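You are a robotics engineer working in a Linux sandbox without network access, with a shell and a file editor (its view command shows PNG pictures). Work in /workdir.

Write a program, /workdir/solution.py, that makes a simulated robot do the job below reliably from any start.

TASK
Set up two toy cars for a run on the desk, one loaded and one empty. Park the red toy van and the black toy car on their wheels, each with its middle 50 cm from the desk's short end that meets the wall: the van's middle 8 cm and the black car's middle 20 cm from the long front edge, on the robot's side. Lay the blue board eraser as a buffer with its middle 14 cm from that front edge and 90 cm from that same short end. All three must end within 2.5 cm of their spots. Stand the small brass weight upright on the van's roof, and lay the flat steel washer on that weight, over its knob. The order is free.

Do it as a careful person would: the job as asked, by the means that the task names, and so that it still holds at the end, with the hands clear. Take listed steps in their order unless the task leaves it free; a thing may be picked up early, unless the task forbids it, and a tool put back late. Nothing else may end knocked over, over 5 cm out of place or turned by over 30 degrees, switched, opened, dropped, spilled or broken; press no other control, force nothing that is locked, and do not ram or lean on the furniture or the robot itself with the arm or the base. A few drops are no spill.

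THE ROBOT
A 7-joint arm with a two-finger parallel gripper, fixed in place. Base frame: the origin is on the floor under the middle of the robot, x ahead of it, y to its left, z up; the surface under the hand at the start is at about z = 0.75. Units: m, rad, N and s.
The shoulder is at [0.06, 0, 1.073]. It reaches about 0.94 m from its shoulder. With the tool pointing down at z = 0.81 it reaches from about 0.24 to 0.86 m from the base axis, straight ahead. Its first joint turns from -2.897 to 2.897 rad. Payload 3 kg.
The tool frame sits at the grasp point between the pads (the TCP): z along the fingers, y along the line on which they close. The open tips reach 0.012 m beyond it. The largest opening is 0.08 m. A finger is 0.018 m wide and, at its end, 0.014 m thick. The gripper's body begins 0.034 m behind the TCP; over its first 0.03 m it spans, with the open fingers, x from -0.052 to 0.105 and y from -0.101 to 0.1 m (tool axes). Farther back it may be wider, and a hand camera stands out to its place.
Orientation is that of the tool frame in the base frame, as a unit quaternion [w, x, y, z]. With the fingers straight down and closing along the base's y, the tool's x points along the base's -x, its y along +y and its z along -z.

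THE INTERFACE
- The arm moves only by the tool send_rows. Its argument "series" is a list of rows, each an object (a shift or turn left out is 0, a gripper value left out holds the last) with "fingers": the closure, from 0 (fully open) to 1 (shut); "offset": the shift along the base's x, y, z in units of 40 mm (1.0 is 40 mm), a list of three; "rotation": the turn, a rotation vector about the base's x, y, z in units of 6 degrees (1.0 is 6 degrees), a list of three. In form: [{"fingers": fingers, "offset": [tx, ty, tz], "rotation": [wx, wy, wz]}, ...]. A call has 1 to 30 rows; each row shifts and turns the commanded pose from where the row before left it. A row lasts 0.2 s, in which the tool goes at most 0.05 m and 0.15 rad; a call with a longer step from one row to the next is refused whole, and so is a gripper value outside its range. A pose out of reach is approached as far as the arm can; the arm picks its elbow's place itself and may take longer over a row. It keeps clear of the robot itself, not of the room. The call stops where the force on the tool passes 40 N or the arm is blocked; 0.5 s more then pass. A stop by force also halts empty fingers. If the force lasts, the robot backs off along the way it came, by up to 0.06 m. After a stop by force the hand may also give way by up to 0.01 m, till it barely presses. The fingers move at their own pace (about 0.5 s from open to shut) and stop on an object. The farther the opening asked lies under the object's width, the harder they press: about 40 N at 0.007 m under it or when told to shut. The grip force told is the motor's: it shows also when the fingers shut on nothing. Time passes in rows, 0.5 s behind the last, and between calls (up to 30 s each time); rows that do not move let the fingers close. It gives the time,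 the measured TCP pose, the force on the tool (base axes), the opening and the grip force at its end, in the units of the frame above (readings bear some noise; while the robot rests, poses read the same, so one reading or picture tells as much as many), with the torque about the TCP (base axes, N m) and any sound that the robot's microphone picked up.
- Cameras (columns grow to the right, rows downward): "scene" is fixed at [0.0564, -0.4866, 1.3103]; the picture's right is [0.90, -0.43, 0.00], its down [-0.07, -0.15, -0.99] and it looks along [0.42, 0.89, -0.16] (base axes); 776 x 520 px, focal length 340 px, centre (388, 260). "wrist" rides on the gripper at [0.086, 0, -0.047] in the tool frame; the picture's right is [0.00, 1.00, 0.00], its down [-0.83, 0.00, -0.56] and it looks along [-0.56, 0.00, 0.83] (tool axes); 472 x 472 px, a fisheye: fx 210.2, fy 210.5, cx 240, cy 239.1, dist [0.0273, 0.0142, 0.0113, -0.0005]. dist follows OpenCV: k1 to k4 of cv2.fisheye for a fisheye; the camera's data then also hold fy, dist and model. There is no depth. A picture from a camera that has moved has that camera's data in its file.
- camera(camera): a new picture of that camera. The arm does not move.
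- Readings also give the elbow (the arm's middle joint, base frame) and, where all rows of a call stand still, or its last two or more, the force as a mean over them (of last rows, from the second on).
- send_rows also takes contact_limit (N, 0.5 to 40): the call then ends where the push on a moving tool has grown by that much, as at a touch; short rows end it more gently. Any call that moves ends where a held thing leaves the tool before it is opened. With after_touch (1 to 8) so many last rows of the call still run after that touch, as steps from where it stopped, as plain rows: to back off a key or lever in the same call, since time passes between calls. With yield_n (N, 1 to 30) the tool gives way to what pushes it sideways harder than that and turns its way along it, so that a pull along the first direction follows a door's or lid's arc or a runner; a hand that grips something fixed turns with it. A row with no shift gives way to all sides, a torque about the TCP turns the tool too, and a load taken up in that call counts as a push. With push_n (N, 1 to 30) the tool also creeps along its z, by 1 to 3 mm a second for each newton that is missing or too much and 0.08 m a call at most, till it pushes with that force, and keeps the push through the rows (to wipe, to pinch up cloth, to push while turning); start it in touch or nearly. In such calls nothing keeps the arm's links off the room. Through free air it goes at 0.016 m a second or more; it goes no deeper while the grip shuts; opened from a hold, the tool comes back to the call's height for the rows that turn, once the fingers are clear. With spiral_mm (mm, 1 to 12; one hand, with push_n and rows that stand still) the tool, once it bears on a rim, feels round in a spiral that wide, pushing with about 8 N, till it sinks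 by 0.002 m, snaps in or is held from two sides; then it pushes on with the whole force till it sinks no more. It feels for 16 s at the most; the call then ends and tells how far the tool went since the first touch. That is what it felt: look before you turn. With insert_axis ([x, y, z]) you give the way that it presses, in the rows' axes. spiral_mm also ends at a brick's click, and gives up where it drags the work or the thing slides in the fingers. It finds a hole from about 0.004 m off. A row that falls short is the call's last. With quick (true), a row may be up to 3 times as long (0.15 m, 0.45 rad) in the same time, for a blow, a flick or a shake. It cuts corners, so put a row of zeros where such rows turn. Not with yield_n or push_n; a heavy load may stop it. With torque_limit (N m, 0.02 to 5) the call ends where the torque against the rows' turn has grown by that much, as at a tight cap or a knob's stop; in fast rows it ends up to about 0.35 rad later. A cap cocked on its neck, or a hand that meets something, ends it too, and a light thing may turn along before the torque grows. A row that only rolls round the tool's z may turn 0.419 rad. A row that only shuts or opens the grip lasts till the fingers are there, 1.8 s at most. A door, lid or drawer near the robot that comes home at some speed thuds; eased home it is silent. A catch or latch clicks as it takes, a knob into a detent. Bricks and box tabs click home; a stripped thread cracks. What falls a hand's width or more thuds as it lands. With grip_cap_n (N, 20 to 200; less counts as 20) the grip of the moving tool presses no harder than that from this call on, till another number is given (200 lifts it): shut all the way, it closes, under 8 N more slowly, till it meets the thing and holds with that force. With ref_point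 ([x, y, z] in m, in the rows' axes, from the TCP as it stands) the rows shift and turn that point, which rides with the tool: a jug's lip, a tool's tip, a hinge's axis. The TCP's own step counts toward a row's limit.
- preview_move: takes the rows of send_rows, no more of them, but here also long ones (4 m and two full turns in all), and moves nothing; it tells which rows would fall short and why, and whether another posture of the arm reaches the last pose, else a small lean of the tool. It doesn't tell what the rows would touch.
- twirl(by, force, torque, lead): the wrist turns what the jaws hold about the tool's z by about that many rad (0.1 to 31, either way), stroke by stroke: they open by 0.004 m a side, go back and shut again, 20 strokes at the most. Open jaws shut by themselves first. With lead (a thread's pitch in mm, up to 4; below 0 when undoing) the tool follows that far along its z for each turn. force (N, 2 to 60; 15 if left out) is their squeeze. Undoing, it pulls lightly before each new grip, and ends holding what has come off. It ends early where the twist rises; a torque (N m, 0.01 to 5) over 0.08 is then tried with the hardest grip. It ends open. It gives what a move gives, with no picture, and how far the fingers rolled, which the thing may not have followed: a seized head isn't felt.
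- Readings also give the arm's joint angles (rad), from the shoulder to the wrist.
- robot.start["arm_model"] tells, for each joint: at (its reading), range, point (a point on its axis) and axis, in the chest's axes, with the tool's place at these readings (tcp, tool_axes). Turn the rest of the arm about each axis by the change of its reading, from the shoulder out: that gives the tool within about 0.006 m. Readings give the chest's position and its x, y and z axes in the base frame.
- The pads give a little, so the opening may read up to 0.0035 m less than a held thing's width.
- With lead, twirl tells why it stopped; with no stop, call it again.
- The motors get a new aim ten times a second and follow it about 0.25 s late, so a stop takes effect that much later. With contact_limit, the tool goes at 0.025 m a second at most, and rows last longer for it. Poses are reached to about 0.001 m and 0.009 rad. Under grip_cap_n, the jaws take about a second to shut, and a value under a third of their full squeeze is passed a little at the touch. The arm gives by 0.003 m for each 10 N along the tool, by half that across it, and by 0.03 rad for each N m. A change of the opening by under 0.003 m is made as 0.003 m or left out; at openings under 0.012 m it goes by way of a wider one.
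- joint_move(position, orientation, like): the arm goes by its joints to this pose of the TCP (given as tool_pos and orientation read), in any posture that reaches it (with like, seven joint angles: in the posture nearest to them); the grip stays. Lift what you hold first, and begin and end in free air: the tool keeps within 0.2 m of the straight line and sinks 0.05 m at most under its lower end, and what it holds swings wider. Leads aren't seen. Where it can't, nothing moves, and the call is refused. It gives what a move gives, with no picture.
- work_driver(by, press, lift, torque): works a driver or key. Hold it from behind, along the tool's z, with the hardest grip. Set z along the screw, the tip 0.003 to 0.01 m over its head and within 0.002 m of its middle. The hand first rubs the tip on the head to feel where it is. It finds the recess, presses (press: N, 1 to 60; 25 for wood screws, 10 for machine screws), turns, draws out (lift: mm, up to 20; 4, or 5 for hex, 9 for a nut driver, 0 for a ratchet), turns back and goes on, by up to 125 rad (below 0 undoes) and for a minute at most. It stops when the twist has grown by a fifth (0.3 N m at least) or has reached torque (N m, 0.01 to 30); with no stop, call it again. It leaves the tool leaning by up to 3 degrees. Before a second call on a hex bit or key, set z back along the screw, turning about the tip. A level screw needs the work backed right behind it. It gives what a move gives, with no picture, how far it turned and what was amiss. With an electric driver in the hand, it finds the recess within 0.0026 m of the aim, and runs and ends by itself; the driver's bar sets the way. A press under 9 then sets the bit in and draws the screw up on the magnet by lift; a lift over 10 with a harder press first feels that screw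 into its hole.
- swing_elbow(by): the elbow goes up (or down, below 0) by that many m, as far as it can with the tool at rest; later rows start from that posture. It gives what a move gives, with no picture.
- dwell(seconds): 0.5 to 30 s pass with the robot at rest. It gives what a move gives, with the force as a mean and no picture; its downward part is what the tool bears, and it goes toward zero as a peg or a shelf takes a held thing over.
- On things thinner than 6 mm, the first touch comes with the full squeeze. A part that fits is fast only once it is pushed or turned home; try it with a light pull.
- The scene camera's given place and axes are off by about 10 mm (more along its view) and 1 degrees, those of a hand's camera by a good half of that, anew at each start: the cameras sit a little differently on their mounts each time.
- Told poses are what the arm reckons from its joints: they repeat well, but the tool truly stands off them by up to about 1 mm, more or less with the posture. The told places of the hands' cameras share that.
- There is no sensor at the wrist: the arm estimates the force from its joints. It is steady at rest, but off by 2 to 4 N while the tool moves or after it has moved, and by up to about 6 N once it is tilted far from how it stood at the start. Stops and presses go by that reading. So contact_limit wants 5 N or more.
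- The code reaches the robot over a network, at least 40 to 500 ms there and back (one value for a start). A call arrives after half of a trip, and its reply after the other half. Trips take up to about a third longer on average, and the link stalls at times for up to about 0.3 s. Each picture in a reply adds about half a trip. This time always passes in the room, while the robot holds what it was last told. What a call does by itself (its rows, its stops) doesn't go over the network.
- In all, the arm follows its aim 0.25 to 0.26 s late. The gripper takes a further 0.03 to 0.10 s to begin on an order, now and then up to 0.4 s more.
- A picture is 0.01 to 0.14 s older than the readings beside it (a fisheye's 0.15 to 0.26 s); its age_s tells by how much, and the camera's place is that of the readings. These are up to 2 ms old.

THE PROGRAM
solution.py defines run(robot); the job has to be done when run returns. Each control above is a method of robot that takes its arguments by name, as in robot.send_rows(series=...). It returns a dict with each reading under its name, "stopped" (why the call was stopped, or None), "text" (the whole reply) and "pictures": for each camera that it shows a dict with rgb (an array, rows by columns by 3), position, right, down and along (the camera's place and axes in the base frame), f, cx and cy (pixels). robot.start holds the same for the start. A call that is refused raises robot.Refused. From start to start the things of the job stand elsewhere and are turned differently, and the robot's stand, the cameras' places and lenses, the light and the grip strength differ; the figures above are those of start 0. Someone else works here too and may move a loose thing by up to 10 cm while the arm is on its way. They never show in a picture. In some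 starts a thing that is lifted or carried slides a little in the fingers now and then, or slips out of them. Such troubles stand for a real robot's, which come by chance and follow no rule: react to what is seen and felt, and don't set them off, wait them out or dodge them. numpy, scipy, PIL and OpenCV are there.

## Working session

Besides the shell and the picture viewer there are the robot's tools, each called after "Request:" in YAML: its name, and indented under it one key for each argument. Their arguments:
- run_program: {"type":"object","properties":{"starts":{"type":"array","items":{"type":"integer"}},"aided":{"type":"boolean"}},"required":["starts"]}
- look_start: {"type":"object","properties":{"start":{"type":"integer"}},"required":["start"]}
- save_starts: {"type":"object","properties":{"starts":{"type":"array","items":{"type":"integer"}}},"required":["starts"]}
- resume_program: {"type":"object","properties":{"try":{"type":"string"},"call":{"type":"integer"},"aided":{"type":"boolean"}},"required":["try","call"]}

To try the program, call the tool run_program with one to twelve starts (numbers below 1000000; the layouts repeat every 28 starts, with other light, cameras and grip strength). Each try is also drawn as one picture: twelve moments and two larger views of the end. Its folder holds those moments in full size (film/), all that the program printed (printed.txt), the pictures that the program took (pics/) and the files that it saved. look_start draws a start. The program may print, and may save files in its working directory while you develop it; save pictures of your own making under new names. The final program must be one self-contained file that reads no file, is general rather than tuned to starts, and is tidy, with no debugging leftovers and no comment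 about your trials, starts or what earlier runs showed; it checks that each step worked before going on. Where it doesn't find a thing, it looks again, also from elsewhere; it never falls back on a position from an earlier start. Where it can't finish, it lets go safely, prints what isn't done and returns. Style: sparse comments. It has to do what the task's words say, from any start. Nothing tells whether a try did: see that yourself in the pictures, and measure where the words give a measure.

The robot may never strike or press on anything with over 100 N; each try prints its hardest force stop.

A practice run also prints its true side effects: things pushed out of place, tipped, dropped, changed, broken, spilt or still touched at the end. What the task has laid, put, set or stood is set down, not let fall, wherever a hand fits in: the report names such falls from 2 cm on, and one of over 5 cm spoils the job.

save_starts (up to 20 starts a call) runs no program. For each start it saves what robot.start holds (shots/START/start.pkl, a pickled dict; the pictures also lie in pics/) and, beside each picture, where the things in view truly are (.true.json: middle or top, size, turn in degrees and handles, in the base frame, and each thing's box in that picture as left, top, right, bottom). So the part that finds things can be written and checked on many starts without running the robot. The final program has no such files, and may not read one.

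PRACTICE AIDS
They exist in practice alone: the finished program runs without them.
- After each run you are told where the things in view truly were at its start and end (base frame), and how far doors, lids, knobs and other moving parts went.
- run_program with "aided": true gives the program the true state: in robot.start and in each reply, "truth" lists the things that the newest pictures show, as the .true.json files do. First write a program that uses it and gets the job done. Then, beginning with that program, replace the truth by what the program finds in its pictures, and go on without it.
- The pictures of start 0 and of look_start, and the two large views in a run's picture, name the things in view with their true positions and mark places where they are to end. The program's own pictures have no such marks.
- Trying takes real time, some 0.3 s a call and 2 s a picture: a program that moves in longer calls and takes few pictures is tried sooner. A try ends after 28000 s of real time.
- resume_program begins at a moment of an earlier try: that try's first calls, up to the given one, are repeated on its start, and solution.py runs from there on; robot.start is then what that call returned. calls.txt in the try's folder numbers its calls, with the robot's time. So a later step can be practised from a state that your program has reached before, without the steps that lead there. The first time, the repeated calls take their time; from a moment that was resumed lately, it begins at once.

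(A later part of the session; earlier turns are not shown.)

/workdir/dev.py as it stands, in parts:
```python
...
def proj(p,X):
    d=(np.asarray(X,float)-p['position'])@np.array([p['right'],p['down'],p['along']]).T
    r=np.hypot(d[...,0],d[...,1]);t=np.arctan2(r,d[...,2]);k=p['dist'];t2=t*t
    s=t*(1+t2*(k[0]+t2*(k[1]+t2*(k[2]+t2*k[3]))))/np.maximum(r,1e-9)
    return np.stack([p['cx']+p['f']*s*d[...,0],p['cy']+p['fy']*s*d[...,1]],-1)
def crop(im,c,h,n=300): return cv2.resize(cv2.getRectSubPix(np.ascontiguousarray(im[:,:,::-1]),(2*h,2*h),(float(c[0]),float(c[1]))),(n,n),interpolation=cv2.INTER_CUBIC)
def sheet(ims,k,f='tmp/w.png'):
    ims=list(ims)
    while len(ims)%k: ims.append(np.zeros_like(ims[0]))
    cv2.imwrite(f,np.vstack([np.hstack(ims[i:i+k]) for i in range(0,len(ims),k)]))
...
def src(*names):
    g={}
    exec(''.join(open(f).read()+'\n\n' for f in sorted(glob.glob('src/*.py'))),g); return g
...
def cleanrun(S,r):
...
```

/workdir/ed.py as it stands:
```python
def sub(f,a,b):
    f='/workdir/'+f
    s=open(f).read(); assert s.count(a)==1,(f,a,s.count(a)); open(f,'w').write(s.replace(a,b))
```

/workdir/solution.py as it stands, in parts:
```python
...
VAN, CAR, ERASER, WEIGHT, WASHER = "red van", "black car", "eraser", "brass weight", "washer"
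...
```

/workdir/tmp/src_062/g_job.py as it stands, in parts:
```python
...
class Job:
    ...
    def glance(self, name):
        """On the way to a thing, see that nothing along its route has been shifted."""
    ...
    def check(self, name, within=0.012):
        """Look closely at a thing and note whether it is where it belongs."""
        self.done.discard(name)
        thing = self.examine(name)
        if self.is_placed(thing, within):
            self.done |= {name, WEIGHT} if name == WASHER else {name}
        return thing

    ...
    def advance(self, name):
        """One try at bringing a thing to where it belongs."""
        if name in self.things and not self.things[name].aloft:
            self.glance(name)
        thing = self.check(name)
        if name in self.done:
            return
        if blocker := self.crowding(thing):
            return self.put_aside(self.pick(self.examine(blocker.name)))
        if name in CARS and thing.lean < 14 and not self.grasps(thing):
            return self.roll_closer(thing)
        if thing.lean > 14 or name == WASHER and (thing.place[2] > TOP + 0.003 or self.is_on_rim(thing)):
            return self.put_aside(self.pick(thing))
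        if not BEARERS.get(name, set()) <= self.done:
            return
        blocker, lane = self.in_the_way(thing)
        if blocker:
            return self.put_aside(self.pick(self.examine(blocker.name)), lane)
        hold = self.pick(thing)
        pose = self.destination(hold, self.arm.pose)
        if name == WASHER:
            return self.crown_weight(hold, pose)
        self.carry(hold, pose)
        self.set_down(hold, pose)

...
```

```bash
cd /workdir && python - <<'E'
from ed import sub
sub('src/g_job.py','''        if name in self.things and not self.things[name].aloft:
            self.glance(name)
''','''        if name in self.things and not self.things[name].aloft:
            if name == WEIGHT:
                # The roof is small, and a nudge is enough to roll the van.
                self.check(VAN)
            self.glance(name)
''')
E
./mk.sh && diff good_062.py solution.py; cp solution.py good_063.py; rm -rf tmp/src_063; cp -r src tmp/src_063
```

```text
1437 lines
1371a1372,1374
>             if name == WEIGHT:
>                 # The roof is small, and a nudge is enough to roll the van.
>                 self.check(VAN)
```

Request:
run_program:
  starts: [80372,80401,80430,80459,80488,80517,80546,80575,80604,80633,80662,80691]

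```text
start 80372: the program ran to its end; ended at 598 s after 268 calls; force stops 0; side effects: none; picture: runs/063_start80372/film.png
truly, at the start (base frame, m): red toy van middle [0.655, 0.235, 0.764], turned 45.0 degrees; oak desk middle [0.787, 0.384, 0.375], turned 45.0 degrees; black toy car middle [0.827, 0.354, 0.762], turned -17.0 degrees; board eraser middle [0.455, 0.317, 0.764], turned 45.0 degrees; twenty gram weight middle [0.61, 0.426, 0.758], turned 77.0 degrees; washer middle [0.574, 0.141, 0.751], turned 51.0 degrees; microphone mute key middle [0.575, 0.511, 0.925], slid to -0.0 (shut 0.0, open 0.002); microphone head middle [0.575, 0.511, 0.87], turned to -0.0 degrees (shut 0.0, open 35.0); blue toy car middle [0.684, 0.42, 0.762], turned -56.0 degrees; portable drive middle [0.742, 0.335, 0.761], turned 124.0 degrees; desk microphone middle [0.575, 0.511, 0.8], turned 45.0 degrees
truly, at the end (base frame, m): red toy van middle [0.283, 0.467, 0.764], turned -45.0 degrees; oak desk middle [0.787, 0.384, 0.375], turned 45.0 degrees; black toy car middle [0.37, 0.551, 0.762], turned -45.0 degrees; board eraser middle [0.609, 0.226, 0.764], turned 45.0 degrees; twenty gram weight middle [0.274, 0.475, 0.782], turned 32.0 degrees; washer middle [0.274, 0.474, 0.785], turned 50.0 degrees; black car front right wheel middle [0.379, 0.528, 0.756], turned to -1.3 degrees (shut 0.0, open 360.0); microphone head middle [0.575, 0.511, 0.87], turned to -0.0 degrees (shut 0.0, open 35.0); kit leaflet middle [0.478, 0.634, 0.751], its own corners [[0.489, 0.543, 0.75], [0.567, 0.614, 0.751], [0.467, 0.724, 0.75], [0.389, 0.653, 0.75]], 100% lying open; desk microphone middle [0.575, 0.511, 0.8], turned 45.0 degrees; phone home key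 middle [0.468, 0.751, 0.761], slid to -0.0 (shut 0.0, open 0.002); open bead bag middle [0.335, 0.853, 0.759]; top right desk drawer middle [0.508, 0.444, 0.614], slid to 0.0 (shut 0.0, open 0.4); pen middle [0.524, 0.781, 0.765], turned 48.0 degrees
truly, parts that move: microphone mute key slides from 0 (shut) to 2 (open) mm: -0 at the start, -0 to -0 on the way, -0 at the end; microphone head turns from 0 (shut) to 35 (open) degrees: -0 at the start, -0 to -0 on the way, -0 at the end; phone home key slides from 0 (shut) to 2 (open) mm: -0 at the start, -0 to -0 on the way, -0 at the end; top left desk drawer slides from 0 (shut) to 400 (open) mm: 0 at the start, 0 to 0 on the way, 0 at the end; monitor screen turns from 0 (shut) to 15 (open) degrees: -0 at the start, -0 to -0 on the way, -0 at the end; top right desk drawer slides from 0 (shut) to 400 (open) mm: 0 at the start, 0 to 0 on the way, 0 at the end; red van rear left wheel turns from 0 (shut) to 360 (open) degrees: 0 at the start, -6.8 to 3.3 on the way, -6.8 at the end; monitor power key slides from 0 (shut) to 2 (open) mm: -0 at the start, -0 to -0 on the way, -0 at the end
Done.

start 80401: the program ran to its end; ended at 499 s after 232 calls; force stops 0; side effects: none; picture: runs/063_start80401/film.png
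truly, at the start (base frame, m): red toy van middle [0.595, 0.165, 0.764], turned 45.0 degrees; oak desk middle [0.717, 0.314, 0.375], turned 45.0 degrees; black toy car middle [0.757, 0.283, 0.762], turned -17.0 degrees; board eraser middle [0.415, 0.159, 0.764], turned 45.0 degrees; twenty gram weight middle [0.269, 0.258, 0.758], turned -44.0 degrees; washer middle [0.636, 0.016, 0.751], turned 65.0 degrees; microphone mute key middle [0.504, 0.441, 0.925], slid to -0.0 (shut 0.0, open 0.002); microphone head middle [0.504, 0.441, 0.87], turned to -0.0 degrees (shut 0.0, open 35.0); blue toy car middle [0.614, 0.349, 0.762], turned -56.0 degrees; desk microphone middle [0.504, 0.441, 0.8], turned 45.0 degrees; portable drive middle [0.671, 0.265, 0.761], turned 124.0 degrees; white bottle cap middle [0.619, 0.477, 0.76], turned 45.0 degrees; top right desk drawer middle [0.437, 0.373, 0.614], slid to 0.0 (shut 0.0, open 0.4); kit leaflet middle [0.407, 0.563, 0.751], its own corners [[0.418, 0.473, 0.75], [0.496, 0.543, 0.751], [0.397, 0.653, 0.75], [0.319, 0.583, 0.75]], 100% lying open; paper scrap middle [0.627, 0.556, 0.751], its own corners [[0.609, 0.526, 0.751], [0.663, 0.551, 0.751], [0.646, 0.587, 0.751], [0.592, 0.562, 0.75]], 100% lying open
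truly, at the end (base frame, m): red toy van middle [0.213, 0.397, 0.764], turned -40.0 degrees; oak desk middle [0.717, 0.314, 0.375], turned 45.0 degrees; black toy car middle [0.299, 0.48, 0.762], turned -45.0 degrees; board eraser middle [0.539, 0.154, 0.764], turned 45.0 degrees; twenty gram weight middle [0.203, 0.403, 0.782], turned 142.0 degrees; washer middle [0.202, 0.402, 0.785], turned 71.0 degrees; microphone head middle [0.504, 0.441, 0.87], turned to -0.0 degrees (shut 0.0, open 35.0); kit leaflet middle [0.407, 0.563, 0.751], its own corners [[0.418, 0.473, 0.75], [0.496, 0.543, 0.751], [0.397, 0.653, 0.75], [0.319, 0.583, 0.75]], 100% lying open; desk microphone middle [0.504, 0.441, 0.8], turned 45.0 degrees; phone home key middle [0.397, 0.68, 0.761], slid to -0.0 (shut 0.0, open 0.002); open bead bag middle [0.264, 0.783, 0.759]; top right desk drawer middle [0.437, 0.373, 0.614], slid to 0.0 (shut 0.0, open 0.4); pen middle [0.453, 0.711, 0.765], turned 48.0 degrees
truly, parts that move: microphone mute key slides from 0 (shut) to 2 (open) mm: -0 at the start, -0 to -0 on the way, -0 at the end; microphone head turns from 0 (shut) to 35 (open) degrees: -0 at the start, -0 to -0 on the way, -0 at the end; top right desk drawer slides from 0 (shut) to 400 (open) mm: 0 at the start, 0 to 0 on the way, 0 at the end; phone home key slides from 0 (shut) to 2 (open) mm: -0 at the start, -0 to -0 on the way, -0 at the end; top left desk drawer slides from 0 (shut) to 400 (open) mm: 0 at the start, 0 to 0 on the way, 0 at the end; monitor screen turns from 0 (shut) to 15 (open) degrees: -0 at the start, -0 to -0 on the way, -0 at the end; blue car rear right wheel turns from 0 (shut) to 360 (open) degrees: 2.1 at the start, 2.1 to 2.1 on the way, 2.1 at the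 end; red van rear left wheel turns from 0 (shut) to 360 (open) degrees: 0 at the start, -40.4 to 0 on the way, -40.4 at the end
Done.

start 80430: the program ran to its end; ended at 627 s after 254 calls; force stops 0; side effects: none; picture: runs/063_start80430/film.png
truly, at the start (base frame, m): red toy van middle [0.633, 0.224, 0.764], turned 45.0 degrees; oak desk middle [0.752, 0.349, 0.375], turned 45.0 degrees; black toy car middle [0.792, 0.318, 0.762], turned -17.0 degrees; board eraser middle [0.387, 0.421, 0.764], turned 45.0 degrees; twenty gram weight middle [0.402, 0.368, 0.758], turned 74.0 degrees; washer middle [0.724, -0.115, 0.751], turned 107.0 degrees; microphone mute key middle [0.54, 0.476, 0.925], slid to -0.0 (shut 0.0, open 0.002); microphone head middle [0.54, 0.476, 0.87], turned to -0.0 degrees (shut 0.0, open 35.0); desk microphone middle [0.54, 0.476, 0.8], turned 45.0 degrees; blue toy car middle [0.649, 0.384, 0.762], turned -56.0 degrees; portable drive middle [0.706, 0.3, 0.761], turned 124.0 degrees; white bottle cap middle [0.654, 0.513, 0.76], turned 45.0 degrees; top right desk drawer middle [0.472, 0.408, 0.614], slid to 0.0 (shut 0.0, open 0.4); kit leaflet middle [0.443, 0.598, 0.751], its own corners [[0.453, 0.508, 0.75], [0.531, 0.578, 0.751], [0.432, 0.688, 0.75], [0.354, 0.618, 0.75]], 100% lying open; microphone cord middle [0.617, 0.61, 0.781]; paper scrap middle [0.663, 0.592, 0.751], its own corners [[0.644, 0.561, 0.751], [0.698, 0.586, 0.751], [0.681, 0.623, 0.751], [0.627, 0.597, 0.75]], 100% lying open
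truly, at the end (base frame, m): red toy van middle [0.247, 0.434, 0.764], turned -45.0 degrees; oak desk middle [0.752, 0.349, 0.375], turned 45.0 degrees; black toy car middle [0.334, 0.517, 0.762], turned -45.0 degrees; board eraser middle [0.573, 0.19, 0.764], turned 45.0 degrees; twenty gram weight middle [0.239, 0.441, 0.782], turned 74.0 degrees; washer middle [0.24, 0.442, 0.785], turned 123.0 degrees; black car front right wheel middle [0.343, 0.493, 0.756], turned to -6.3 degrees (shut 0.0, open 360.0); microphone head middle [0.54, 0.476, 0.87], turned to -0.0 degrees (shut 0.0, open 35.0); kit leaflet middle [0.443, 0.598, 0.751], its own corners [[0.453, 0.508, 0.75], [0.531, 0.578, 0.751], [0.432, 0.688, 0.75], [0.354, 0.618, 0.75]], 100% lying open; desk microphone middle [0.54, 0.476, 0.8], turned 45.0 degrees; phone home key middle [0.433, 0.716, 0.761], slid to -0.0 (shut 0.0, open 0.002); open bead bag middle [0.3, 0.818, 0.759]; top right desk drawer middle [0.472, 0.408, 0.614], slid to 0.0 (shut 0.0, open 0.4); pen middle [0.489, 0.746, 0.765], turned 48.0 degrees; top left desk drawer middle [0.165, 0.715, 0.614], slid to 0.0 (shut 0.0, open 0.4)
truly, parts that move: microphone mute key slides from 0 (shut) to 2 (open) mm: -0 at the start, -0 to -0 on the way, -0 at the end; microphone head turns from 0 (shut) to 35 (open) degrees: -0 at the start, -0 to -0 on the way, -0 at the end; top right desk drawer slides from 0 (shut) to 400 (open) mm: 0 at the start, 0 to 0 on the way, 0 at the end; phone home key slides from 0 (shut) to 2 (open) mm: -0 at the start, -0 to -0 on the way, -0 at the end; top left desk drawer slides from 0 (shut) to 400 (open) mm: 0 at the start, 0 to 0 on the way, 0 at the end; monitor screen turns from 0 (shut) to 15 (open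) degrees: -0 at the start, -0 to -0 on the way, -0 at the end; red van rear left wheel turns from 0 (shut) to 360 (open) degrees: 0 at the start, -22.8 to 0 on the way, -22.8 at the end; monitor power key slides from 0 (shut) to 2 (open) mm: -0 at the start, -0 to -0 on the way, -0 at the end
Done.

start 80459: the program ran to its end; ended at 754 s after 301 calls; force stops 0; side effects: none; picture: runs/063_start80459/film.png
truly, at the start (base frame, m): red toy van middle [0.646, 0.123, 0.764], turned 45.0 degrees; oak desk middle [0.752, 0.278, 0.375], turned 45.0 degrees; black toy car middle [0.792, 0.247, 0.762], turned -17.0 degrees; board eraser middle [0.357, 0.347, 0.764], turned 45.0 degrees; twenty gram weight middle [0.518, 0.054, 0.758], turned 18.0 degrees; washer middle [0.67, -0.067, 0.751], turned -164.0 degrees; microphone mute key middle [0.54, 0.405, 0.925], slid to -0.0 (shut 0.0, open 0.002); microphone head middle [0.54, 0.405, 0.87], turned to -0.0 degrees (shut 0.0, open 35.0); blue toy car middle [0.649, 0.314, 0.762], turned -56.0 degrees; desk microphone middle [0.54, 0.405, 0.8], turned 45.0 degrees; portable drive middle [0.706, 0.229, 0.761], turned 124.0 degrees; white bottle cap middle [0.654, 0.442, 0.76], turned 45.0 degrees; microphone cord middle [0.617, 0.539, 0.781]; kit leaflet middle [0.443, 0.528, 0.751], its own corners [[0.453, 0.437, 0.75], [0.531, 0.508, 0.751], [0.432, 0.618, 0.75], [0.354, 0.547, 0.75]], 100% lying open; top right desk drawer middle [0.472, 0.338, 0.614], slid to 0.0 (shut 0.0, open 0.4); paper scrap middle [0.663, 0.521, 0.751], its own corners [[0.644, 0.49, 0.751], [0.698, 0.516, 0.751], [0.681, 0.552, 0.751], [0.627, 0.527, 0.75]], 100% lying open
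truly, at the end (base frame, m): red toy van middle [0.249, 0.36, 0.764], turned -46.0 degrees; oak desk middle [0.752, 0.278, 0.375], turned 45.0 degrees; black toy car middle [0.334, 0.444, 0.762], turned -46.0 degrees; board eraser middle [0.574, 0.117, 0.764], turned 45.0 degrees; twenty gram weight middle [0.239, 0.368, 0.782], turned 17.0 degrees; washer middle [0.238, 0.368, 0.785], turned -149.0 degrees; microphone head middle [0.54, 0.405, 0.87], turned to -0.0 degrees (shut 0.0, open 35.0); kit leaflet middle [0.443, 0.528, 0.751], its own corners [[0.453, 0.437, 0.75], [0.531, 0.508, 0.751], [0.432, 0.618, 0.75], [0.354, 0.547, 0.75]], 100% lying open; desk microphone middle [0.54, 0.405, 0.8], turned 45.0 degrees; open bead bag middle [0.3, 0.747, 0.759]; top right desk drawer middle [0.472, 0.338, 0.614], slid to 0.0 (shut 0.0, open 0.4); pen middle [0.489, 0.675, 0.765], turned 48.0 degrees; top left desk drawer middle [0.165, 0.645, 0.614], slid to 0.0 (shut 0.0, open 0.4)
truly, parts that move: microphone mute key slides from 0 (shut) to 2 (open) mm: -0 at the start, -0 to -0 on the way, -0 at the end; microphone head turns from 0 (shut) to 35 (open) degrees: -0 at the start, -0 to -0 on the way, -0 at the end; top right desk drawer slides from 0 (shut) to 400 (open) mm: 0 at the start, 0 to 0 on the way, 0 at the end; top left desk drawer slides from 0 (shut) to 400 (open) mm: 0 at the start, 0 to 0 on the way, 0 at the end; phone home key slides from 0 (shut) to 2 (open) mm: -0 at the start, -0 to -0 on the way, -0 at the end; monitor screen turns from 0 (shut) to 15 (open) degrees: -0 at the start, -0 to -0 on the way, -0 at the end; red van rear left wheel turns from 0 (shut) to 360 (open) degrees: 0 at the start, -4.2 to 0 on the way, -4.2 at the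 end; monitor power key slides from 0 (shut) to 2 (open) mm: -0 at the start, -0 to -0 on the way, -0 at the end
Done.

start 80488: the program ran to its end; ended at 534 s after 242 calls; force stops 0; side effects: none; picture: runs/063_start80488/film.png
truly, at the start (base frame, m): red toy van middle [0.617, 0.219, 0.764], turned 45.0 degrees; oak desk middle [0.787, 0.384, 0.375], turned 45.0 degrees; black toy car middle [0.827, 0.353, 0.762], turned -17.0 degrees; board eraser middle [0.545, 0.361, 0.764], turned 45.0 degrees; twenty gram weight middle [0.537, 0.264, 0.758], turned -133.0 degrees; washer middle [0.514, 0.286, 0.751], turned 32.0 degrees
truly, at the end (base frame, m): red toy van middle [0.284, 0.468, 0.764], turned -46.0 degrees; oak desk middle [0.787, 0.384, 0.375], turned 45.0 degrees; black toy car middle [0.371, 0.55, 0.762], turned -46.0 degrees; board eraser middle [0.609, 0.224, 0.764], turned 45.0 degrees; twenty gram weight middle [0.276, 0.474, 0.782], turned -43.0 degrees; washer middle [0.275, 0.475, 0.785], turned 47.0 degrees; microphone mute key middle [0.575, 0.511, 0.925], slid to -0.0 (shut 0.0, open 0.002); microphone head middle [0.575, 0.511, 0.87], turned to -0.0 degrees (shut 0.0, open 35.0); kit leaflet middle [0.478, 0.633, 0.751], its own corners [[0.489, 0.543, 0.75], [0.567, 0.614, 0.751], [0.468, 0.724, 0.75], [0.39, 0.653, 0.75]], 100% lying open; desk microphone middle [0.575, 0.511, 0.8], turned 45.0 degrees; phone home key middle [0.468, 0.751, 0.761], slid to -0.0 (shut 0.0, open 0.002); open bead bag middle [0.335, 0.853, 0.759]; top right desk drawer middle [0.508, 0.444, 0.614], slid to 0.0 (shut 0.0, open 0.4); pen middle [0.524, 0.781, 0.765], turned 48.0 degrees
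truly, parts that move: microphone mute key slides from 0 (shut) to 2 (open) mm: -0 at the start, -0 to -0 on the way, -0 at the end; microphone head turns from 0 (shut) to 35 (open) degrees: -0 at the start, -0 to -0 on the way, -0 at the end; top left desk drawer slides from 0 (shut) to 400 (open) mm: 0 at the start, 0 to 0 on the way, 0 at the end; phone home key slides from 0 (shut) to 2 (open) mm: -0 at the start, -0 to -0 on the way, -0 at the end; top right desk drawer slides from 0 (shut) to 400 (open) mm: 0 at the start, 0 to 0 on the way, 0 at the end; red van rear left wheel turns from 0 (shut) to 360 (open) degrees: 0 at the start, 0 to 6.4 on the way, 3.8 at the end; red van front left wheel turns from 0 (shut) to 360 (open) degrees: 0 at the start, 0 to 6.3 on the way, 3.8 at the end; blue car front right wheel turns from 0 (shut) to 360 (open) degrees: 2.1 at the start, 2.1 to 2.1 on the way, 2.1 at the end
washer: the fingers landed on something
Done.

start 80517: the program ran to its end; ended at 523 s after 228 calls; force stops 0; side effects: none; picture: runs/063_start80517/film.png
truly, at the start (base frame, m): red toy van middle [0.593, 0.251, 0.764], turned 45.0 degrees; oak desk middle [0.717, 0.384, 0.375], turned 45.0 degrees; black toy car middle [0.757, 0.353, 0.762], turned -17.0 degrees; board eraser middle [0.35, 0.289, 0.764], turned 45.0 degrees; twenty gram weight middle [0.45, 0.298, 0.758], turned -34.0 degrees; washer middle [0.598, 0.044, 0.751], turned -23.0 degrees; microphone mute key middle [0.504, 0.511, 0.925], slid to -0.0 (shut 0.0, open 0.002); microphone head middle [0.504, 0.511, 0.87], turned to -0.0 degrees (shut 0.0, open 35.0); desk microphone middle [0.504, 0.511, 0.8], turned 45.0 degrees; kit leaflet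 middle [0.407, 0.633, 0.751], its own corners [[0.418, 0.543, 0.75], [0.496, 0.614, 0.751], [0.397, 0.724, 0.75], [0.319, 0.653, 0.75]], 100% lying open; blue toy car middle [0.614, 0.42, 0.762], turned -56.0 degrees; top right desk drawer middle [0.437, 0.444, 0.614], slid to 0.0 (shut 0.0, open 0.4); white bottle cap middle [0.619, 0.548, 0.76], turned 45.0 degrees; microphone cord middle [0.582, 0.645, 0.781]; portable drive middle [0.671, 0.335, 0.761], turned 124.0 degrees
truly, at the end (base frame, m): red toy van middle [0.211, 0.469, 0.764], turned -46.0 degrees; oak desk middle [0.717, 0.384, 0.375], turned 45.0 degrees; black toy car middle [0.298, 0.554, 0.762], turned -45.0 degrees; board eraser middle [0.536, 0.226, 0.764], turned 45.0 degrees; twenty gram weight middle [0.201, 0.477, 0.782], turned -35.0 degrees; washer middle [0.199, 0.476, 0.785], turned -23.0 degrees; black car front right wheel middle [0.308, 0.53, 0.756], turned to -8.5 degrees (shut 0.0, open 360.0); microphone head middle [0.504, 0.511, 0.87], turned to -0.0 degrees (shut 0.0, open 35.0); kit leaflet middle [0.407, 0.633, 0.751], its own corners [[0.418, 0.543, 0.75], [0.496, 0.614, 0.751], [0.397, 0.724, 0.75], [0.319, 0.653, 0.75]], 100% lying open; desk microphone middle [0.504, 0.511, 0.8], turned 45.0 degrees; phone home key middle [0.398, 0.751, 0.761], slid to -0.0 (shut 0.0, open 0.002); open bead bag middle [0.265, 0.853, 0.759]; top right desk drawer middle [0.437, 0.444, 0.614], slid to 0.0 (shut 0.0, open 0.4); pen middle [0.453, 0.781, 0.765], turned 48.0 degrees; top left desk drawer middle [0.13, 0.751, 0.614], slid to 0.0 (shut 0.0, open 0.4)
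truly, parts that move: microphone mute key slides from 0 (shut) to 2 (open) mm: -0 at the start, -0 to -0 on the way, -0 at the end; microphone head turns from 0 (shut) to 35 (open) degrees: -0 at the start, -0 to -0 on the way, -0 at the end; top right desk drawer slides from 0 (shut) to 400 (open) mm: 0 at the start, 0 to 0 on the way, 0 at the end; top left desk drawer slides from 0 (shut) to 400 (open) mm: 0 at the start, 0 to 0 on the way, 0 at the end; phone home key slides from 0 (shut) to 2 (open) mm: -0 at the start, -0 to -0 on the way, -0 at the end; monitor screen turns from 0 (shut) to 15 (open) degrees: -0 at the start, -0 to -0 on the way, -0 at the end; red van rear left wheel turns from 0 (shut) to 360 (open) degrees: 0 at the start, -7.9 to 0 on the way, -7.9 at the end; red van front left wheel turns from 0 (shut) to 360 (open) degrees: 0 at the start, -8 to 1.5 on the way, -8 at the end
Done.

start 80546: the program ran to its end; ended at 491 s after 221 calls; force stops 0; side effects: none; picture: runs/063_start80546/film.png
truly, at the start (base frame, m): red toy van middle [0.474, 0.095, 0.764], turned 45.0 degrees; oak desk middle [0.681, 0.349, 0.375], turned 45.0 degrees; black toy car middle [0.721, 0.318, 0.762], turned -17.0 degrees; board eraser middle [0.473, 0.269, 0.764], turned 45.0 degrees; twenty gram weight middle [0.297, 0.393, 0.758], turned -64.0 degrees; washer middle [0.368, 0.206, 0.751], turned 128.0 degrees; microphone mute key middle [0.469, 0.476, 0.925], slid to -0.0 (shut 0.0, open 0.002); microphone head middle [0.469, 0.476, 0.87], turned to -0.0 degrees (shut 0.0, open 35.0); desk microphone middle [0.469, 0.476, 0.8], turned 45.0 degrees; kit leaflet middle [0.372, 0.598, 0.751], its own corners [[0.383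, 0.508, 0.75], [0.461, 0.578, 0.751], [0.362, 0.688, 0.75], [0.284, 0.618, 0.75]], 100% lying open; blue toy car middle [0.578, 0.384, 0.762], turned -56.0 degrees; microphone cord middle [0.547, 0.61, 0.781]; white bottle cap middle [0.583, 0.513, 0.76], turned 45.0 degrees; phone home key middle [0.362, 0.716, 0.761], slid to -0.0 (shut 0.0, open 0.002); paper scrap middle [0.592, 0.592, 0.751], its own corners [[0.573, 0.561, 0.751], [0.628, 0.586, 0.751], [0.611, 0.622, 0.751], [0.556, 0.597, 0.75]], 100% lying open; pen middle [0.418, 0.746, 0.765], turned 48.0 degrees
truly, at the end (base frame, m): red toy van middle [0.179, 0.43, 0.764], turned -45.0 degrees; oak desk middle [0.681, 0.349, 0.375], turned 45.0 degrees; black toy car middle [0.264, 0.515, 0.762], turned -45.0 degrees; board eraser middle [0.503, 0.188, 0.764], turned 45.0 degrees; twenty gram weight middle [0.17, 0.441, 0.782], turned -64.0 degrees; washer middle [0.169, 0.442, 0.785], turned 29.0 degrees; black car front right wheel middle [0.273, 0.491, 0.756], turned to -1.9 degrees (shut 0.0, open 360.0); microphone head middle [0.469, 0.476, 0.87], turned to -0.0 degrees (shut 0.0, open 35.0); kit leaflet middle [0.372, 0.598, 0.751], its own corners [[0.383, 0.508, 0.75], [0.461, 0.578, 0.751], [0.362, 0.688, 0.75], [0.284, 0.618, 0.75]], 100% lying open; desk microphone middle [0.469, 0.476, 0.8], turned 45.0 degrees; phone home key middle [0.362, 0.716, 0.761], slid to -0.0 (shut 0.0, open 0.002); open bead bag middle [0.229, 0.818, 0.759]; top right desk drawer middle [0.402, 0.408, 0.614], slid to 0.0 (shut 0.0, open 0.4); pen middle [0.418, 0.746, 0.765], turned 48.0 degrees; top left desk drawer middle [0.095, 0.715, 0.614], slid to 0.0 (shut 0.0, open 0.4)
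truly, parts that move: microphone mute key slides from 0 (shut) to 2 (open) mm: -0 at the start, -0 to -0 on the way, -0 at the end; microphone head turns from 0 (shut) to 35 (open) degrees: -0 at the start, -0 to -0 on the way, -0 at the end; phone home key slides from 0 (shut) to 2 (open) mm: -0 at the start, -0 to -0 on the way, -0 at the end; top left desk drawer slides from 0 (shut) to 400 (open) mm: 0 at the start, 0 to 0 on the way, 0 at the end; monitor screen turns from 0 (shut) to 15 (open) degrees: -0 at the start, -0 to -0 on the way, -0 at the end; top right desk drawer slides from 0 (shut) to 400 (open) mm: 0 at the start, 0 to 0 on the way, 0 at the end; red van front left wheel turns from 0 (shut) to 360 (open) degrees: -0.9 at the start, -0.9 to 8.6 on the way, 2.2 at the end; red van rear left wheel turns from 0 (shut) to 360 (open) degrees: -0.9 at the start, -1.2 to 0.1 on the way, 0.1 at the end
Done.

start 80575: the program ran to its end; ended at 487 s after 214 calls; force stops 0; side effects: none; picture: runs/063_start80575/film.png
truly, at the start (base frame, m): red toy van middle [0.605, 0.247, 0.764], turned 45.0 degrees; oak desk middle [0.717, 0.384, 0.375], turned 45.0 degrees; black toy car middle [0.757, 0.353, 0.762], turned -17.0 degrees; board eraser middle [0.38, 0.405, 0.764], turned 45.0 degrees; twenty gram weight middle [0.244, 0.367, 0.758], turned 106.0 degrees; washer middle [0.648, 0.049, 0.751], turned 32.0 degrees; microphone mute key middle [0.504, 0.511, 0.925], slid to -0.0 (shut 0.0, open 0.002); microphone head middle [0.504, 0.511, 0.87], turned to -0.0 degrees (shut 0.0, open 35.0); kit leaflet middle [0.407, 0.633, 0.751], its own corners [[0.418, 0.543, 0.75], [0.496, 0.614, 0.751], [0.397, 0.724, 0.75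], [0.319, 0.653, 0.75]], 100% lying open; desk microphone middle [0.504, 0.511, 0.8], turned 45.0 degrees; open bead bag middle [0.265, 0.853, 0.759]; pen middle [0.453, 0.781, 0.765], turned 48.0 degrees
truly, at the end (base frame, m): red toy van middle [0.212, 0.468, 0.764], turned -45.0 degrees; oak desk middle [0.717, 0.384, 0.375], turned 45.0 degrees; black toy car middle [0.299, 0.553, 0.762], turned -45.0 degrees; board eraser middle [0.537, 0.225, 0.764], turned 45.0 degrees; twenty gram weight middle [0.203, 0.475, 0.782], turned 106.0 degrees; washer middle [0.203, 0.476, 0.785], turned 77.0 degrees; black car front right wheel middle [0.308, 0.529, 0.756], turned to -3.4 degrees (shut 0.0, open 360.0); microphone mute key middle [0.504, 0.511, 0.925], slid to -0.0 (shut 0.0, open 0.002); microphone head middle [0.504, 0.511, 0.87], turned to -0.0 degrees (shut 0.0, open 35.0); kit leaflet middle [0.407, 0.633, 0.751], its own corners [[0.418, 0.543, 0.75], [0.496, 0.614, 0.751], [0.397, 0.724, 0.75], [0.319, 0.653, 0.75]], 100% lying open; desk microphone middle [0.504, 0.511, 0.8], turned 45.0 degrees; phone home key middle [0.398, 0.751, 0.761], slid to -0.0 (shut 0.0, open 0.002); open bead bag middle [0.265, 0.853, 0.759]; top right desk drawer middle [0.437, 0.444, 0.614], slid to 0.0 (shut 0.0, open 0.4); pen middle [0.453, 0.781, 0.765], turned 48.0 degrees; top left desk drawer middle [0.13, 0.751, 0.614], slid to 0.0 (shut 0.0, open 0.4)
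truly, parts that move: microphone mute key slides from 0 (shut) to 2 (open) mm: -0 at the start, -0 to -0 on the way, -0 at the end; microphone head turns from 0 (shut) to 35 (open) degrees: -0 at the start, -0 to -0 on the way, -0 at the end; top left desk drawer slides from 0 (shut) to 400 (open) mm: 0 at the start, 0 to 0 on the way, 0 at the end; phone home key slides from 0 (shut) to 2 (open) mm: -0 at the start, -0 to -0 on the way, -0 at the end; monitor screen turns from 0 (shut) to 15 (open) degrees: -0 at the start, -0 to -0 on the way, -0 at the end; top right desk drawer slides from 0 (shut) to 400 (open) mm: 0 at the start, 0 to 0 on the way, 0 at the end; red van rear left wheel turns from 0 (shut) to 360 (open) degrees: 0 at the start, -9.5 to 0 on the way, -9.5 at the end; monitor power key slides from 0 (shut) to 2 (open) mm: -0 at the start, -0 to -0 on the way, -0 at the end
Done.

start 80604: the program ran to its end; ended at 524 s after 249 calls; force stops 0; side effects: none; picture: runs/063_start80604/film.png
truly, at the start (base frame, m): red toy van middle [0.561, 0.212, 0.764], turned 45.0 degrees; oak desk middle [0.752, 0.42, 0.375], turned 45.0 degrees; black toy car middle [0.792, 0.389, 0.762], turned -17.0 degrees; board eraser middle [0.379, 0.468, 0.764], turned 45.0 degrees; twenty gram weight middle [0.376, 0.362, 0.758], turned -49.0 degrees; washer middle [0.664, 0.16, 0.751], turned 144.0 degrees; soft measuring tape middle [0.811, -0.027, 0.757], its own corners [[0.785, -0.048, 0.751], [1.014, -0.231, 0.75], [1.026, -0.221, 0.75], [0.785, -0.048, 0.767]], 57% lying open
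truly, at the end (base frame, m): red toy van middle [0.249, 0.503, 0.764], turned -46.0 degrees; oak desk middle [0.752, 0.42, 0.375], turned 45.0 degrees; black toy car middle [0.336, 0.587, 0.762], turned -46.0 degrees; board eraser middle [0.573, 0.261, 0.764], turned 45.0 degrees; twenty gram weight middle [0.239, 0.51, 0.782], turned -51.0 degrees; washer middle [0.238, 0.511, 0.785], turned 144.0 degrees; microphone head middle [0.54, 0.546, 0.87], turned to -0.0 degrees (shut 0.0, open 35.0); kit leaflet middle [0.443, 0.669, 0.751], its own corners [[0.453, 0.579, 0.75], [0.531, 0.649, 0.751], [0.432, 0.759, 0.75], [0.354, 0.689, 0.75]], 100% lying open; desk microphone middle [0.54, 0.546, 0.8], turned 45.0 degrees; phone home key middle [0.433, 0.786, 0.761], slid to -0.0 (shut 0.0, open 0.002); open bead bag middle [0.3, 0.889, 0.759]; top right desk drawer middle [0.472, 0.479, 0.614], slid to 0.0 (shut 0.0, open 0.4); pen middle [0.489, 0.817, 0.765], turned 48.0 degrees; top left desk drawer middle [0.166, 0.786, 0.614], slid to 0.0 (shut 0.0, open 0.4)
truly, parts that move: microphone head turns from 0 (shut) to 35 (open) degrees: -0 at the start, -0 to -0 on the way, -0 at the end; top left desk drawer slides from 0 (shut) to 400 (open) mm: 0 at the start, 0 to 0 on the way, 0 at the end; phone home key slides from 0 (shut) to 2 (open) mm: -0 at the start, -0 to -0 on the way, -0 at the end; monitor screen turns from 0 (shut) to 15 (open) degrees: -0 at the start, -0 to -0 on the way, -0 at the end; top right desk drawer slides from 0 (shut) to 400 (open) mm: 0 at the start, 0 to 0 on the way, 0 at the end; red van front left wheel turns from 0 (shut) to 360 (open) degrees: 0 at the start, 0 to 3.6 on the way, 1.5 at the end; red van rear left wheel turns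 from 0 (shut) to 360 (open) degrees: 0 at the start, -6.1 to 0 on the way, -6.1 at the end; microphone mute key slides from 0 (shut) to 2 (open) mm: -0 at the start, -0 to -0 on the way, -0 at the end
Done.

start 80633: the program ran to its end; ended at 504 s after 224 calls; force stops 0; side effects: none; picture: runs/063_start80633/film.png
truly, at the start (base frame, m): red toy van middle [0.533, 0.119, 0.764], turned 45.0 degrees; oak desk middle [0.752, 0.349, 0.375], turned 45.0 degrees; black toy car middle [0.792, 0.318, 0.762], turned -17.0 degrees; board eraser middle [0.479, 0.316, 0.764], turned 45.0 degrees; twenty gram weight middle [0.561, 0.092, 0.758], turned 78.0 degrees; washer middle [0.491, 0.22, 0.751], turned 137.0 degrees; microphone mute key middle [0.54, 0.476, 0.925], slid to -0.0 (shut 0.0, open 0.002); microphone head middle [0.54, 0.476, 0.87], turned to -0.0 degrees (shut 0.0, open 35.0); portable drive middle [0.706, 0.3, 0.761], turned 124.0 degrees; blue toy car middle [0.649, 0.384, 0.762], turned -56.0 degrees
truly, at the end (base frame, m): red toy van middle [0.248, 0.432, 0.764], turned -45.0 degrees; oak desk middle [0.752, 0.349, 0.375], turned 45.0 degrees; black toy car middle [0.334, 0.517, 0.762], turned -45.0 degrees; board eraser middle [0.572, 0.19, 0.764], turned 45.0 degrees; twenty gram weight middle [0.239, 0.44, 0.782], turned 78.0 degrees; washer middle [0.238, 0.441, 0.785], turned -177.0 degrees; microphone head middle [0.54, 0.476, 0.87], turned to -0.0 degrees (shut 0.0, open 35.0); kit leaflet middle [0.443, 0.598, 0.751], its own corners [[0.453, 0.508, 0.75], [0.531, 0.578, 0.751], [0.432, 0.688, 0.75], [0.354, 0.618, 0.75]], 100% lying open; desk microphone middle [0.54, 0.476, 0.8], turned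 45.0 degrees; phone home key middle [0.433, 0.716, 0.761], slid to -0.0 (shut 0.0, open 0.002); open bead bag middle [0.3, 0.818, 0.759]; top right desk drawer middle [0.472, 0.408, 0.614], slid to 0.0 (shut 0.0, open 0.4); pen middle [0.489, 0.746, 0.765], turned 48.0 degrees
truly, parts that move: microphone mute key slides from 0 (shut) to 2 (open) mm: -0 at the start, -0 to -0 on the way, -0 at the end; microphone head turns from 0 (shut) to 35 (open) degrees: -0 at the start, -0 to -0 on the way, -0 at the end; phone home key slides from 0 (shut) to 2 (open) mm: -0 at the start, -0 to -0 on the way, -0 at the end; top left desk drawer slides from 0 (shut) to 400 (open) mm: 0 at the start, 0 to 0 on the way, 0 at the end; monitor screen turns from 0 (shut) to 15 (open) degrees: -0 at the start, -0 to -0 on the way, -0 at the end; top right desk drawer slides from 0 (shut) to 400 (open) mm: 0 at the start, 0 to 0 on the way, 0 at the end; red van front left wheel turns from 0 (shut) to 360 (open) degrees: 0 at the start, -5.2 to 2.1 on the way, -5.2 at the end; red van rear left wheel turns from 0 (shut) to 360 (open) degrees: 0 at the start, -8 to 0 on the way, -8 at the end
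Done.

start 80662: the program ran to its end; ended at 1136 s after 677 calls; force stops 0; side effects: none; picture: runs/063_start80662/film.png
truly, at the start (base frame, m): red toy van middle [0.53, 0.113, 0.764], turned 45.0 degrees; oak desk middle [0.752, 0.349, 0.375], turned 45.0 degrees; black toy car middle [0.792, 0.318, 0.762], turned -17.0 degrees; board eraser middle [0.431, 0.361, 0.764], turned 45.0 degrees; twenty gram weight middle [0.517, 0.313, 0.758], turned -86.0 degrees; washer middle [0.501, 0.233, 0.751], turned -120.0 degrees; portable drive middle [0.707, 0.3, 0.761], turned 124.0 degrees; microphone mute key middle [0.54, 0.476, 0.925], slid to -0.0 (shut 0.0, open 0.002); blue toy car middle [0.649, 0.384, 0.762], turned -56.0 degrees; microphone head middle [0.54, 0.476, 0.87], turned to -0.0 degrees (shut 0.0, open 35.0); soft measuring tape middle [0.811, -0.097, 0.757], its own corners [[0.785, -0.118, 0.751], [1.014, -0.302, 0.75], [1.026, -0.292, 0.75], [0.785, -0.118, 0.767]], 57% lying open
truly, at the end (base frame, m): red toy van middle [0.248, 0.432, 0.764], turned -45.0 degrees; oak desk middle [0.752, 0.349, 0.375], turned 45.0 degrees; black toy car middle [0.335, 0.515, 0.762], turned -45.0 degrees; board eraser middle [0.574, 0.189, 0.764], turned 45.0 degrees; twenty gram weight middle [0.238, 0.438, 0.782], turned -86.0 degrees; washer middle [0.241, 0.445, 0.784], turned -65.0 degrees; black car front right wheel middle [0.344, 0.491, 0.756], turned to 7.5 degrees (shut 0.0, open 360.0); microphone mute key middle [0.54, 0.476, 0.925], slid to -0.0 (shut 0.0, open 0.002); black car rear right wheel middle [0.312, 0.524, 0.756], turned to -1.3 degrees (shut 0.0, open 360.0); microphone head middle [0.54,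 0.476, 0.87], turned to -0.0 degrees (shut 0.0, open 35.0); desk microphone middle [0.54, 0.476, 0.8], turned 45.0 degrees; kit leaflet middle [0.443, 0.598, 0.751], its own corners [[0.453, 0.508, 0.75], [0.531, 0.578, 0.751], [0.432, 0.688, 0.75], [0.354, 0.618, 0.75]], 100% lying open; top right desk drawer middle [0.472, 0.408, 0.614], slid to 0.0 (shut 0.0, open 0.4); blue toy car middle [0.649, 0.384, 0.762], turned -56.0 degrees; phone home key middle [0.433, 0.716, 0.761], slid to -0.0 (shut 0.0, open 0.002); white bottle cap middle [0.654, 0.513, 0.76], turned 45.0 degrees
truly, parts that move: microphone mute key slides from 0 (shut) to 2 (open) mm: -0 at the start, -0 to -0 on the way, -0 at the end; microphone head turns from 0 (shut) to 35 (open) degrees: -0 at the start, -0 to -0 on the way, -0 at the end; phone home key slides from 0 (shut) to 2 (open) mm: -0 at the start, -0 to -0 on the way, -0 at the end; top left desk drawer slides from 0 (shut) to 400 (open) mm: 0 at the start, 0 to 0 on the way, 0 at the end; top right desk drawer slides from 0 (shut) to 400 (open) mm: 0 at the start, 0 to 0 on the way, 0 at the end; red van front left wheel turns from 0 (shut) to 360 (open) degrees: 0 at the start, -426 to 0 on the way, -426 at the end; red van rear left wheel turns from 0 (shut) to 360 (open) degrees: 0 at the start, -822.2 to 0 on the way, -822.2 at the end; monitor power key slides from 0 (shut) to 2 (open) mm: -0 at the start, -0 to -0 on the way, -0 at the end
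eraser: the eraser has moved
washer: the washer was not found
washer: the washer was not found
washer: the washer was not found
washer: the washer was not found
washer: the washer was not found
washer: the washer was not found
washer: the washer was not found
washer: the washer was not found
washer: the washer was not found
washer: the washer was not found
Not done: washer

start 80691: the program ran to its end; ended at 662 s after 318 calls; force stops 0; side effects: none; picture: runs/063_start80691/film.png
truly, at the start (base frame, m): red toy van middle [0.578, 0.172, 0.764], turned 45.0 degrees; oak desk middle [0.752, 0.349, 0.375], turned 45.0 degrees; black toy car middle [0.792, 0.318, 0.762], turned -17.0 degrees; board eraser middle [0.448, 0.317, 0.764], turned 45.0 degrees; twenty gram weight middle [0.566, 0.292, 0.758], turned 119.0 degrees; washer middle [0.544, 0.058, 0.751], turned 118.0 degrees; microphone mute key middle [0.54, 0.476, 0.925], slid to -0.0 (shut 0.0, open 0.002); microphone head middle [0.54, 0.476, 0.87], turned to -0.0 degrees (shut 0.0, open 35.0); kit leaflet middle [0.443, 0.598, 0.751], its own corners [[0.453, 0.508, 0.75], [0.531, 0.578, 0.751], [0.432, 0.688, 0.75], [0.354, 0.618, 0.75]], 100% lying open
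truly, at the end (base frame, m): red toy van middle [0.251, 0.431, 0.764], turned -46.0 degrees; oak desk middle [0.752, 0.349, 0.375], turned 45.0 degrees; black toy car middle [0.337, 0.517, 0.762], turned -46.0 degrees; board eraser middle [0.574, 0.189, 0.764], turned 45.0 degrees; twenty gram weight middle [0.241, 0.438, 0.782], turned 124.0 degrees; washer middle [0.239, 0.437, 0.785], turned 127.0 degrees; microphone mute key middle [0.54, 0.476, 0.925], slid to -0.0 (shut 0.0, open 0.002); microphone head middle [0.54, 0.476, 0.87], turned to -0.0 degrees (shut 0.0, open 35.0); kit leaflet middle [0.443, 0.598, 0.751], its own corners [[0.453, 0.508, 0.75], [0.531, 0.578, 0.751], [0.432, 0.688, 0.75], [0.354, 0.618, 0.75]], 100% lying open; desk microphone middle [0.54, 0.476, 0.8], turned 45.0 degrees; phone home key middle [0.433, 0.716, 0.761], slid to -0.0 (shut 0.0, open 0.002); open bead bag middle [0.3, 0.818, 0.759]; top right desk drawer middle [0.472, 0.408, 0.614], slid to 0.0 (shut 0.0, open 0.4); pen middle [0.489, 0.746, 0.765], turned 48.0 degrees
truly, parts that move: microphone mute key slides from 0 (shut) to 2 (open) mm: -0 at the start, -0 to -0 on the way, -0 at the end; microphone head turns from 0 (shut) to 35 (open) degrees: -0 at the start, -0 to -0 on the way, -0 at the end; top right desk drawer slides from 0 (shut) to 400 (open) mm: 0 at the start, 0 to 0 on the way, 0 at the end; top left desk drawer slides from 0 (shut) to 400 (open) mm: 0 at the start, 0 to 0 on the way, 0 at the end; phone home key slides from 0 (shut) to 2 (open) mm: -0 at the start, -0 to -0 on the way, -0 at the end; monitor screen turns from 0 (shut) to 15 (open) degrees: -0 at the start, -0 to -0 on the way, -0 at the end; red van rear left wheel turns from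 0 (shut) to 360 (open) degrees: 0 at the start, -554.2 to 0 on the way, -549.3 at the end; red van front left wheel turns from 0 (shut) to 360 (open) degrees: 0 at the start, -578.9 to 0 on the way, -573.9 at the end
red van: it slipped from the fingers
washer: it slipped from the fingers
Done.
```

```bash
cd /workdir && cat > tmp/e3.py <<'E'
import sys; sys.path.insert(0,'.'); sys.path.insert(0,'tmp')
from dev import *
S=src(); ims=[]
P=cleanrun(S,'063_start80662')
print([e[0] for e in P])
X=np.array([.239,.440,0.783])
for e in P:
    if e[0]<int(sys.argv[1]) or e[0]>int(sys.argv[2]): continue
    c=proj(e[1],X); d=np.linalg.norm(e[1]['position']-X)
    if np.hypot(*(c-240))>215: continue
    im=crop(e[1]['rgb'],c,max(14,int(5.5/d)),300); cv2.putText(im,'%d d%.2f'%(e[0],d),(5,20),0,0.6,(255,255,255),2); ims.append(im)
sheet(ims[:20],5)
E
python tmp/e3.py 160 330
```

```text
[0, 4, 8, 11, 14, 17, 20, 23, 26, 29, 32, 35, 39, 43, 46, 50, 53, 71, 73, 76, 80, 83, 98, 102, 105, 109, 113, 117, 123, 126, 129, 133, 135, 138, 153, 156, 161, 164, 183, 187, 190, 194, 197, 212, 215, 219, 230, 253, 255, 257, 261, 265, 269, 273, 277, 280, 283, 286, 289, 292, 296, 300, 304, 311, 314, 317, 321, 324, 327, 330, 333, 336, 339, 343, 346, 352, 355, 358, 361, 364, 367, 370, 374, 377, 380, 384, 390, 393, 396, 399, 402, 405, 408, 411, 414, 417, 421, 427, 430, 433, 436, 439, 442, 445, 448, 451, 455, 459, 465, 468, 471, 474, 478, 481, 484, 488, 491, 494, 497, 503, 506, 509, 512, 515, 518, 521, 524, 527, 530, 534, 540, 543, 546, 549, 552, 555, 558, 561, 564, 568, 572, 578, 581, 584, 588, 592, 595, 599, 603, 606, 610, 614, 620, 623, 626, 630, 634, 638, 642, 646, 649, 653, 657, 665, 669, 673]
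```

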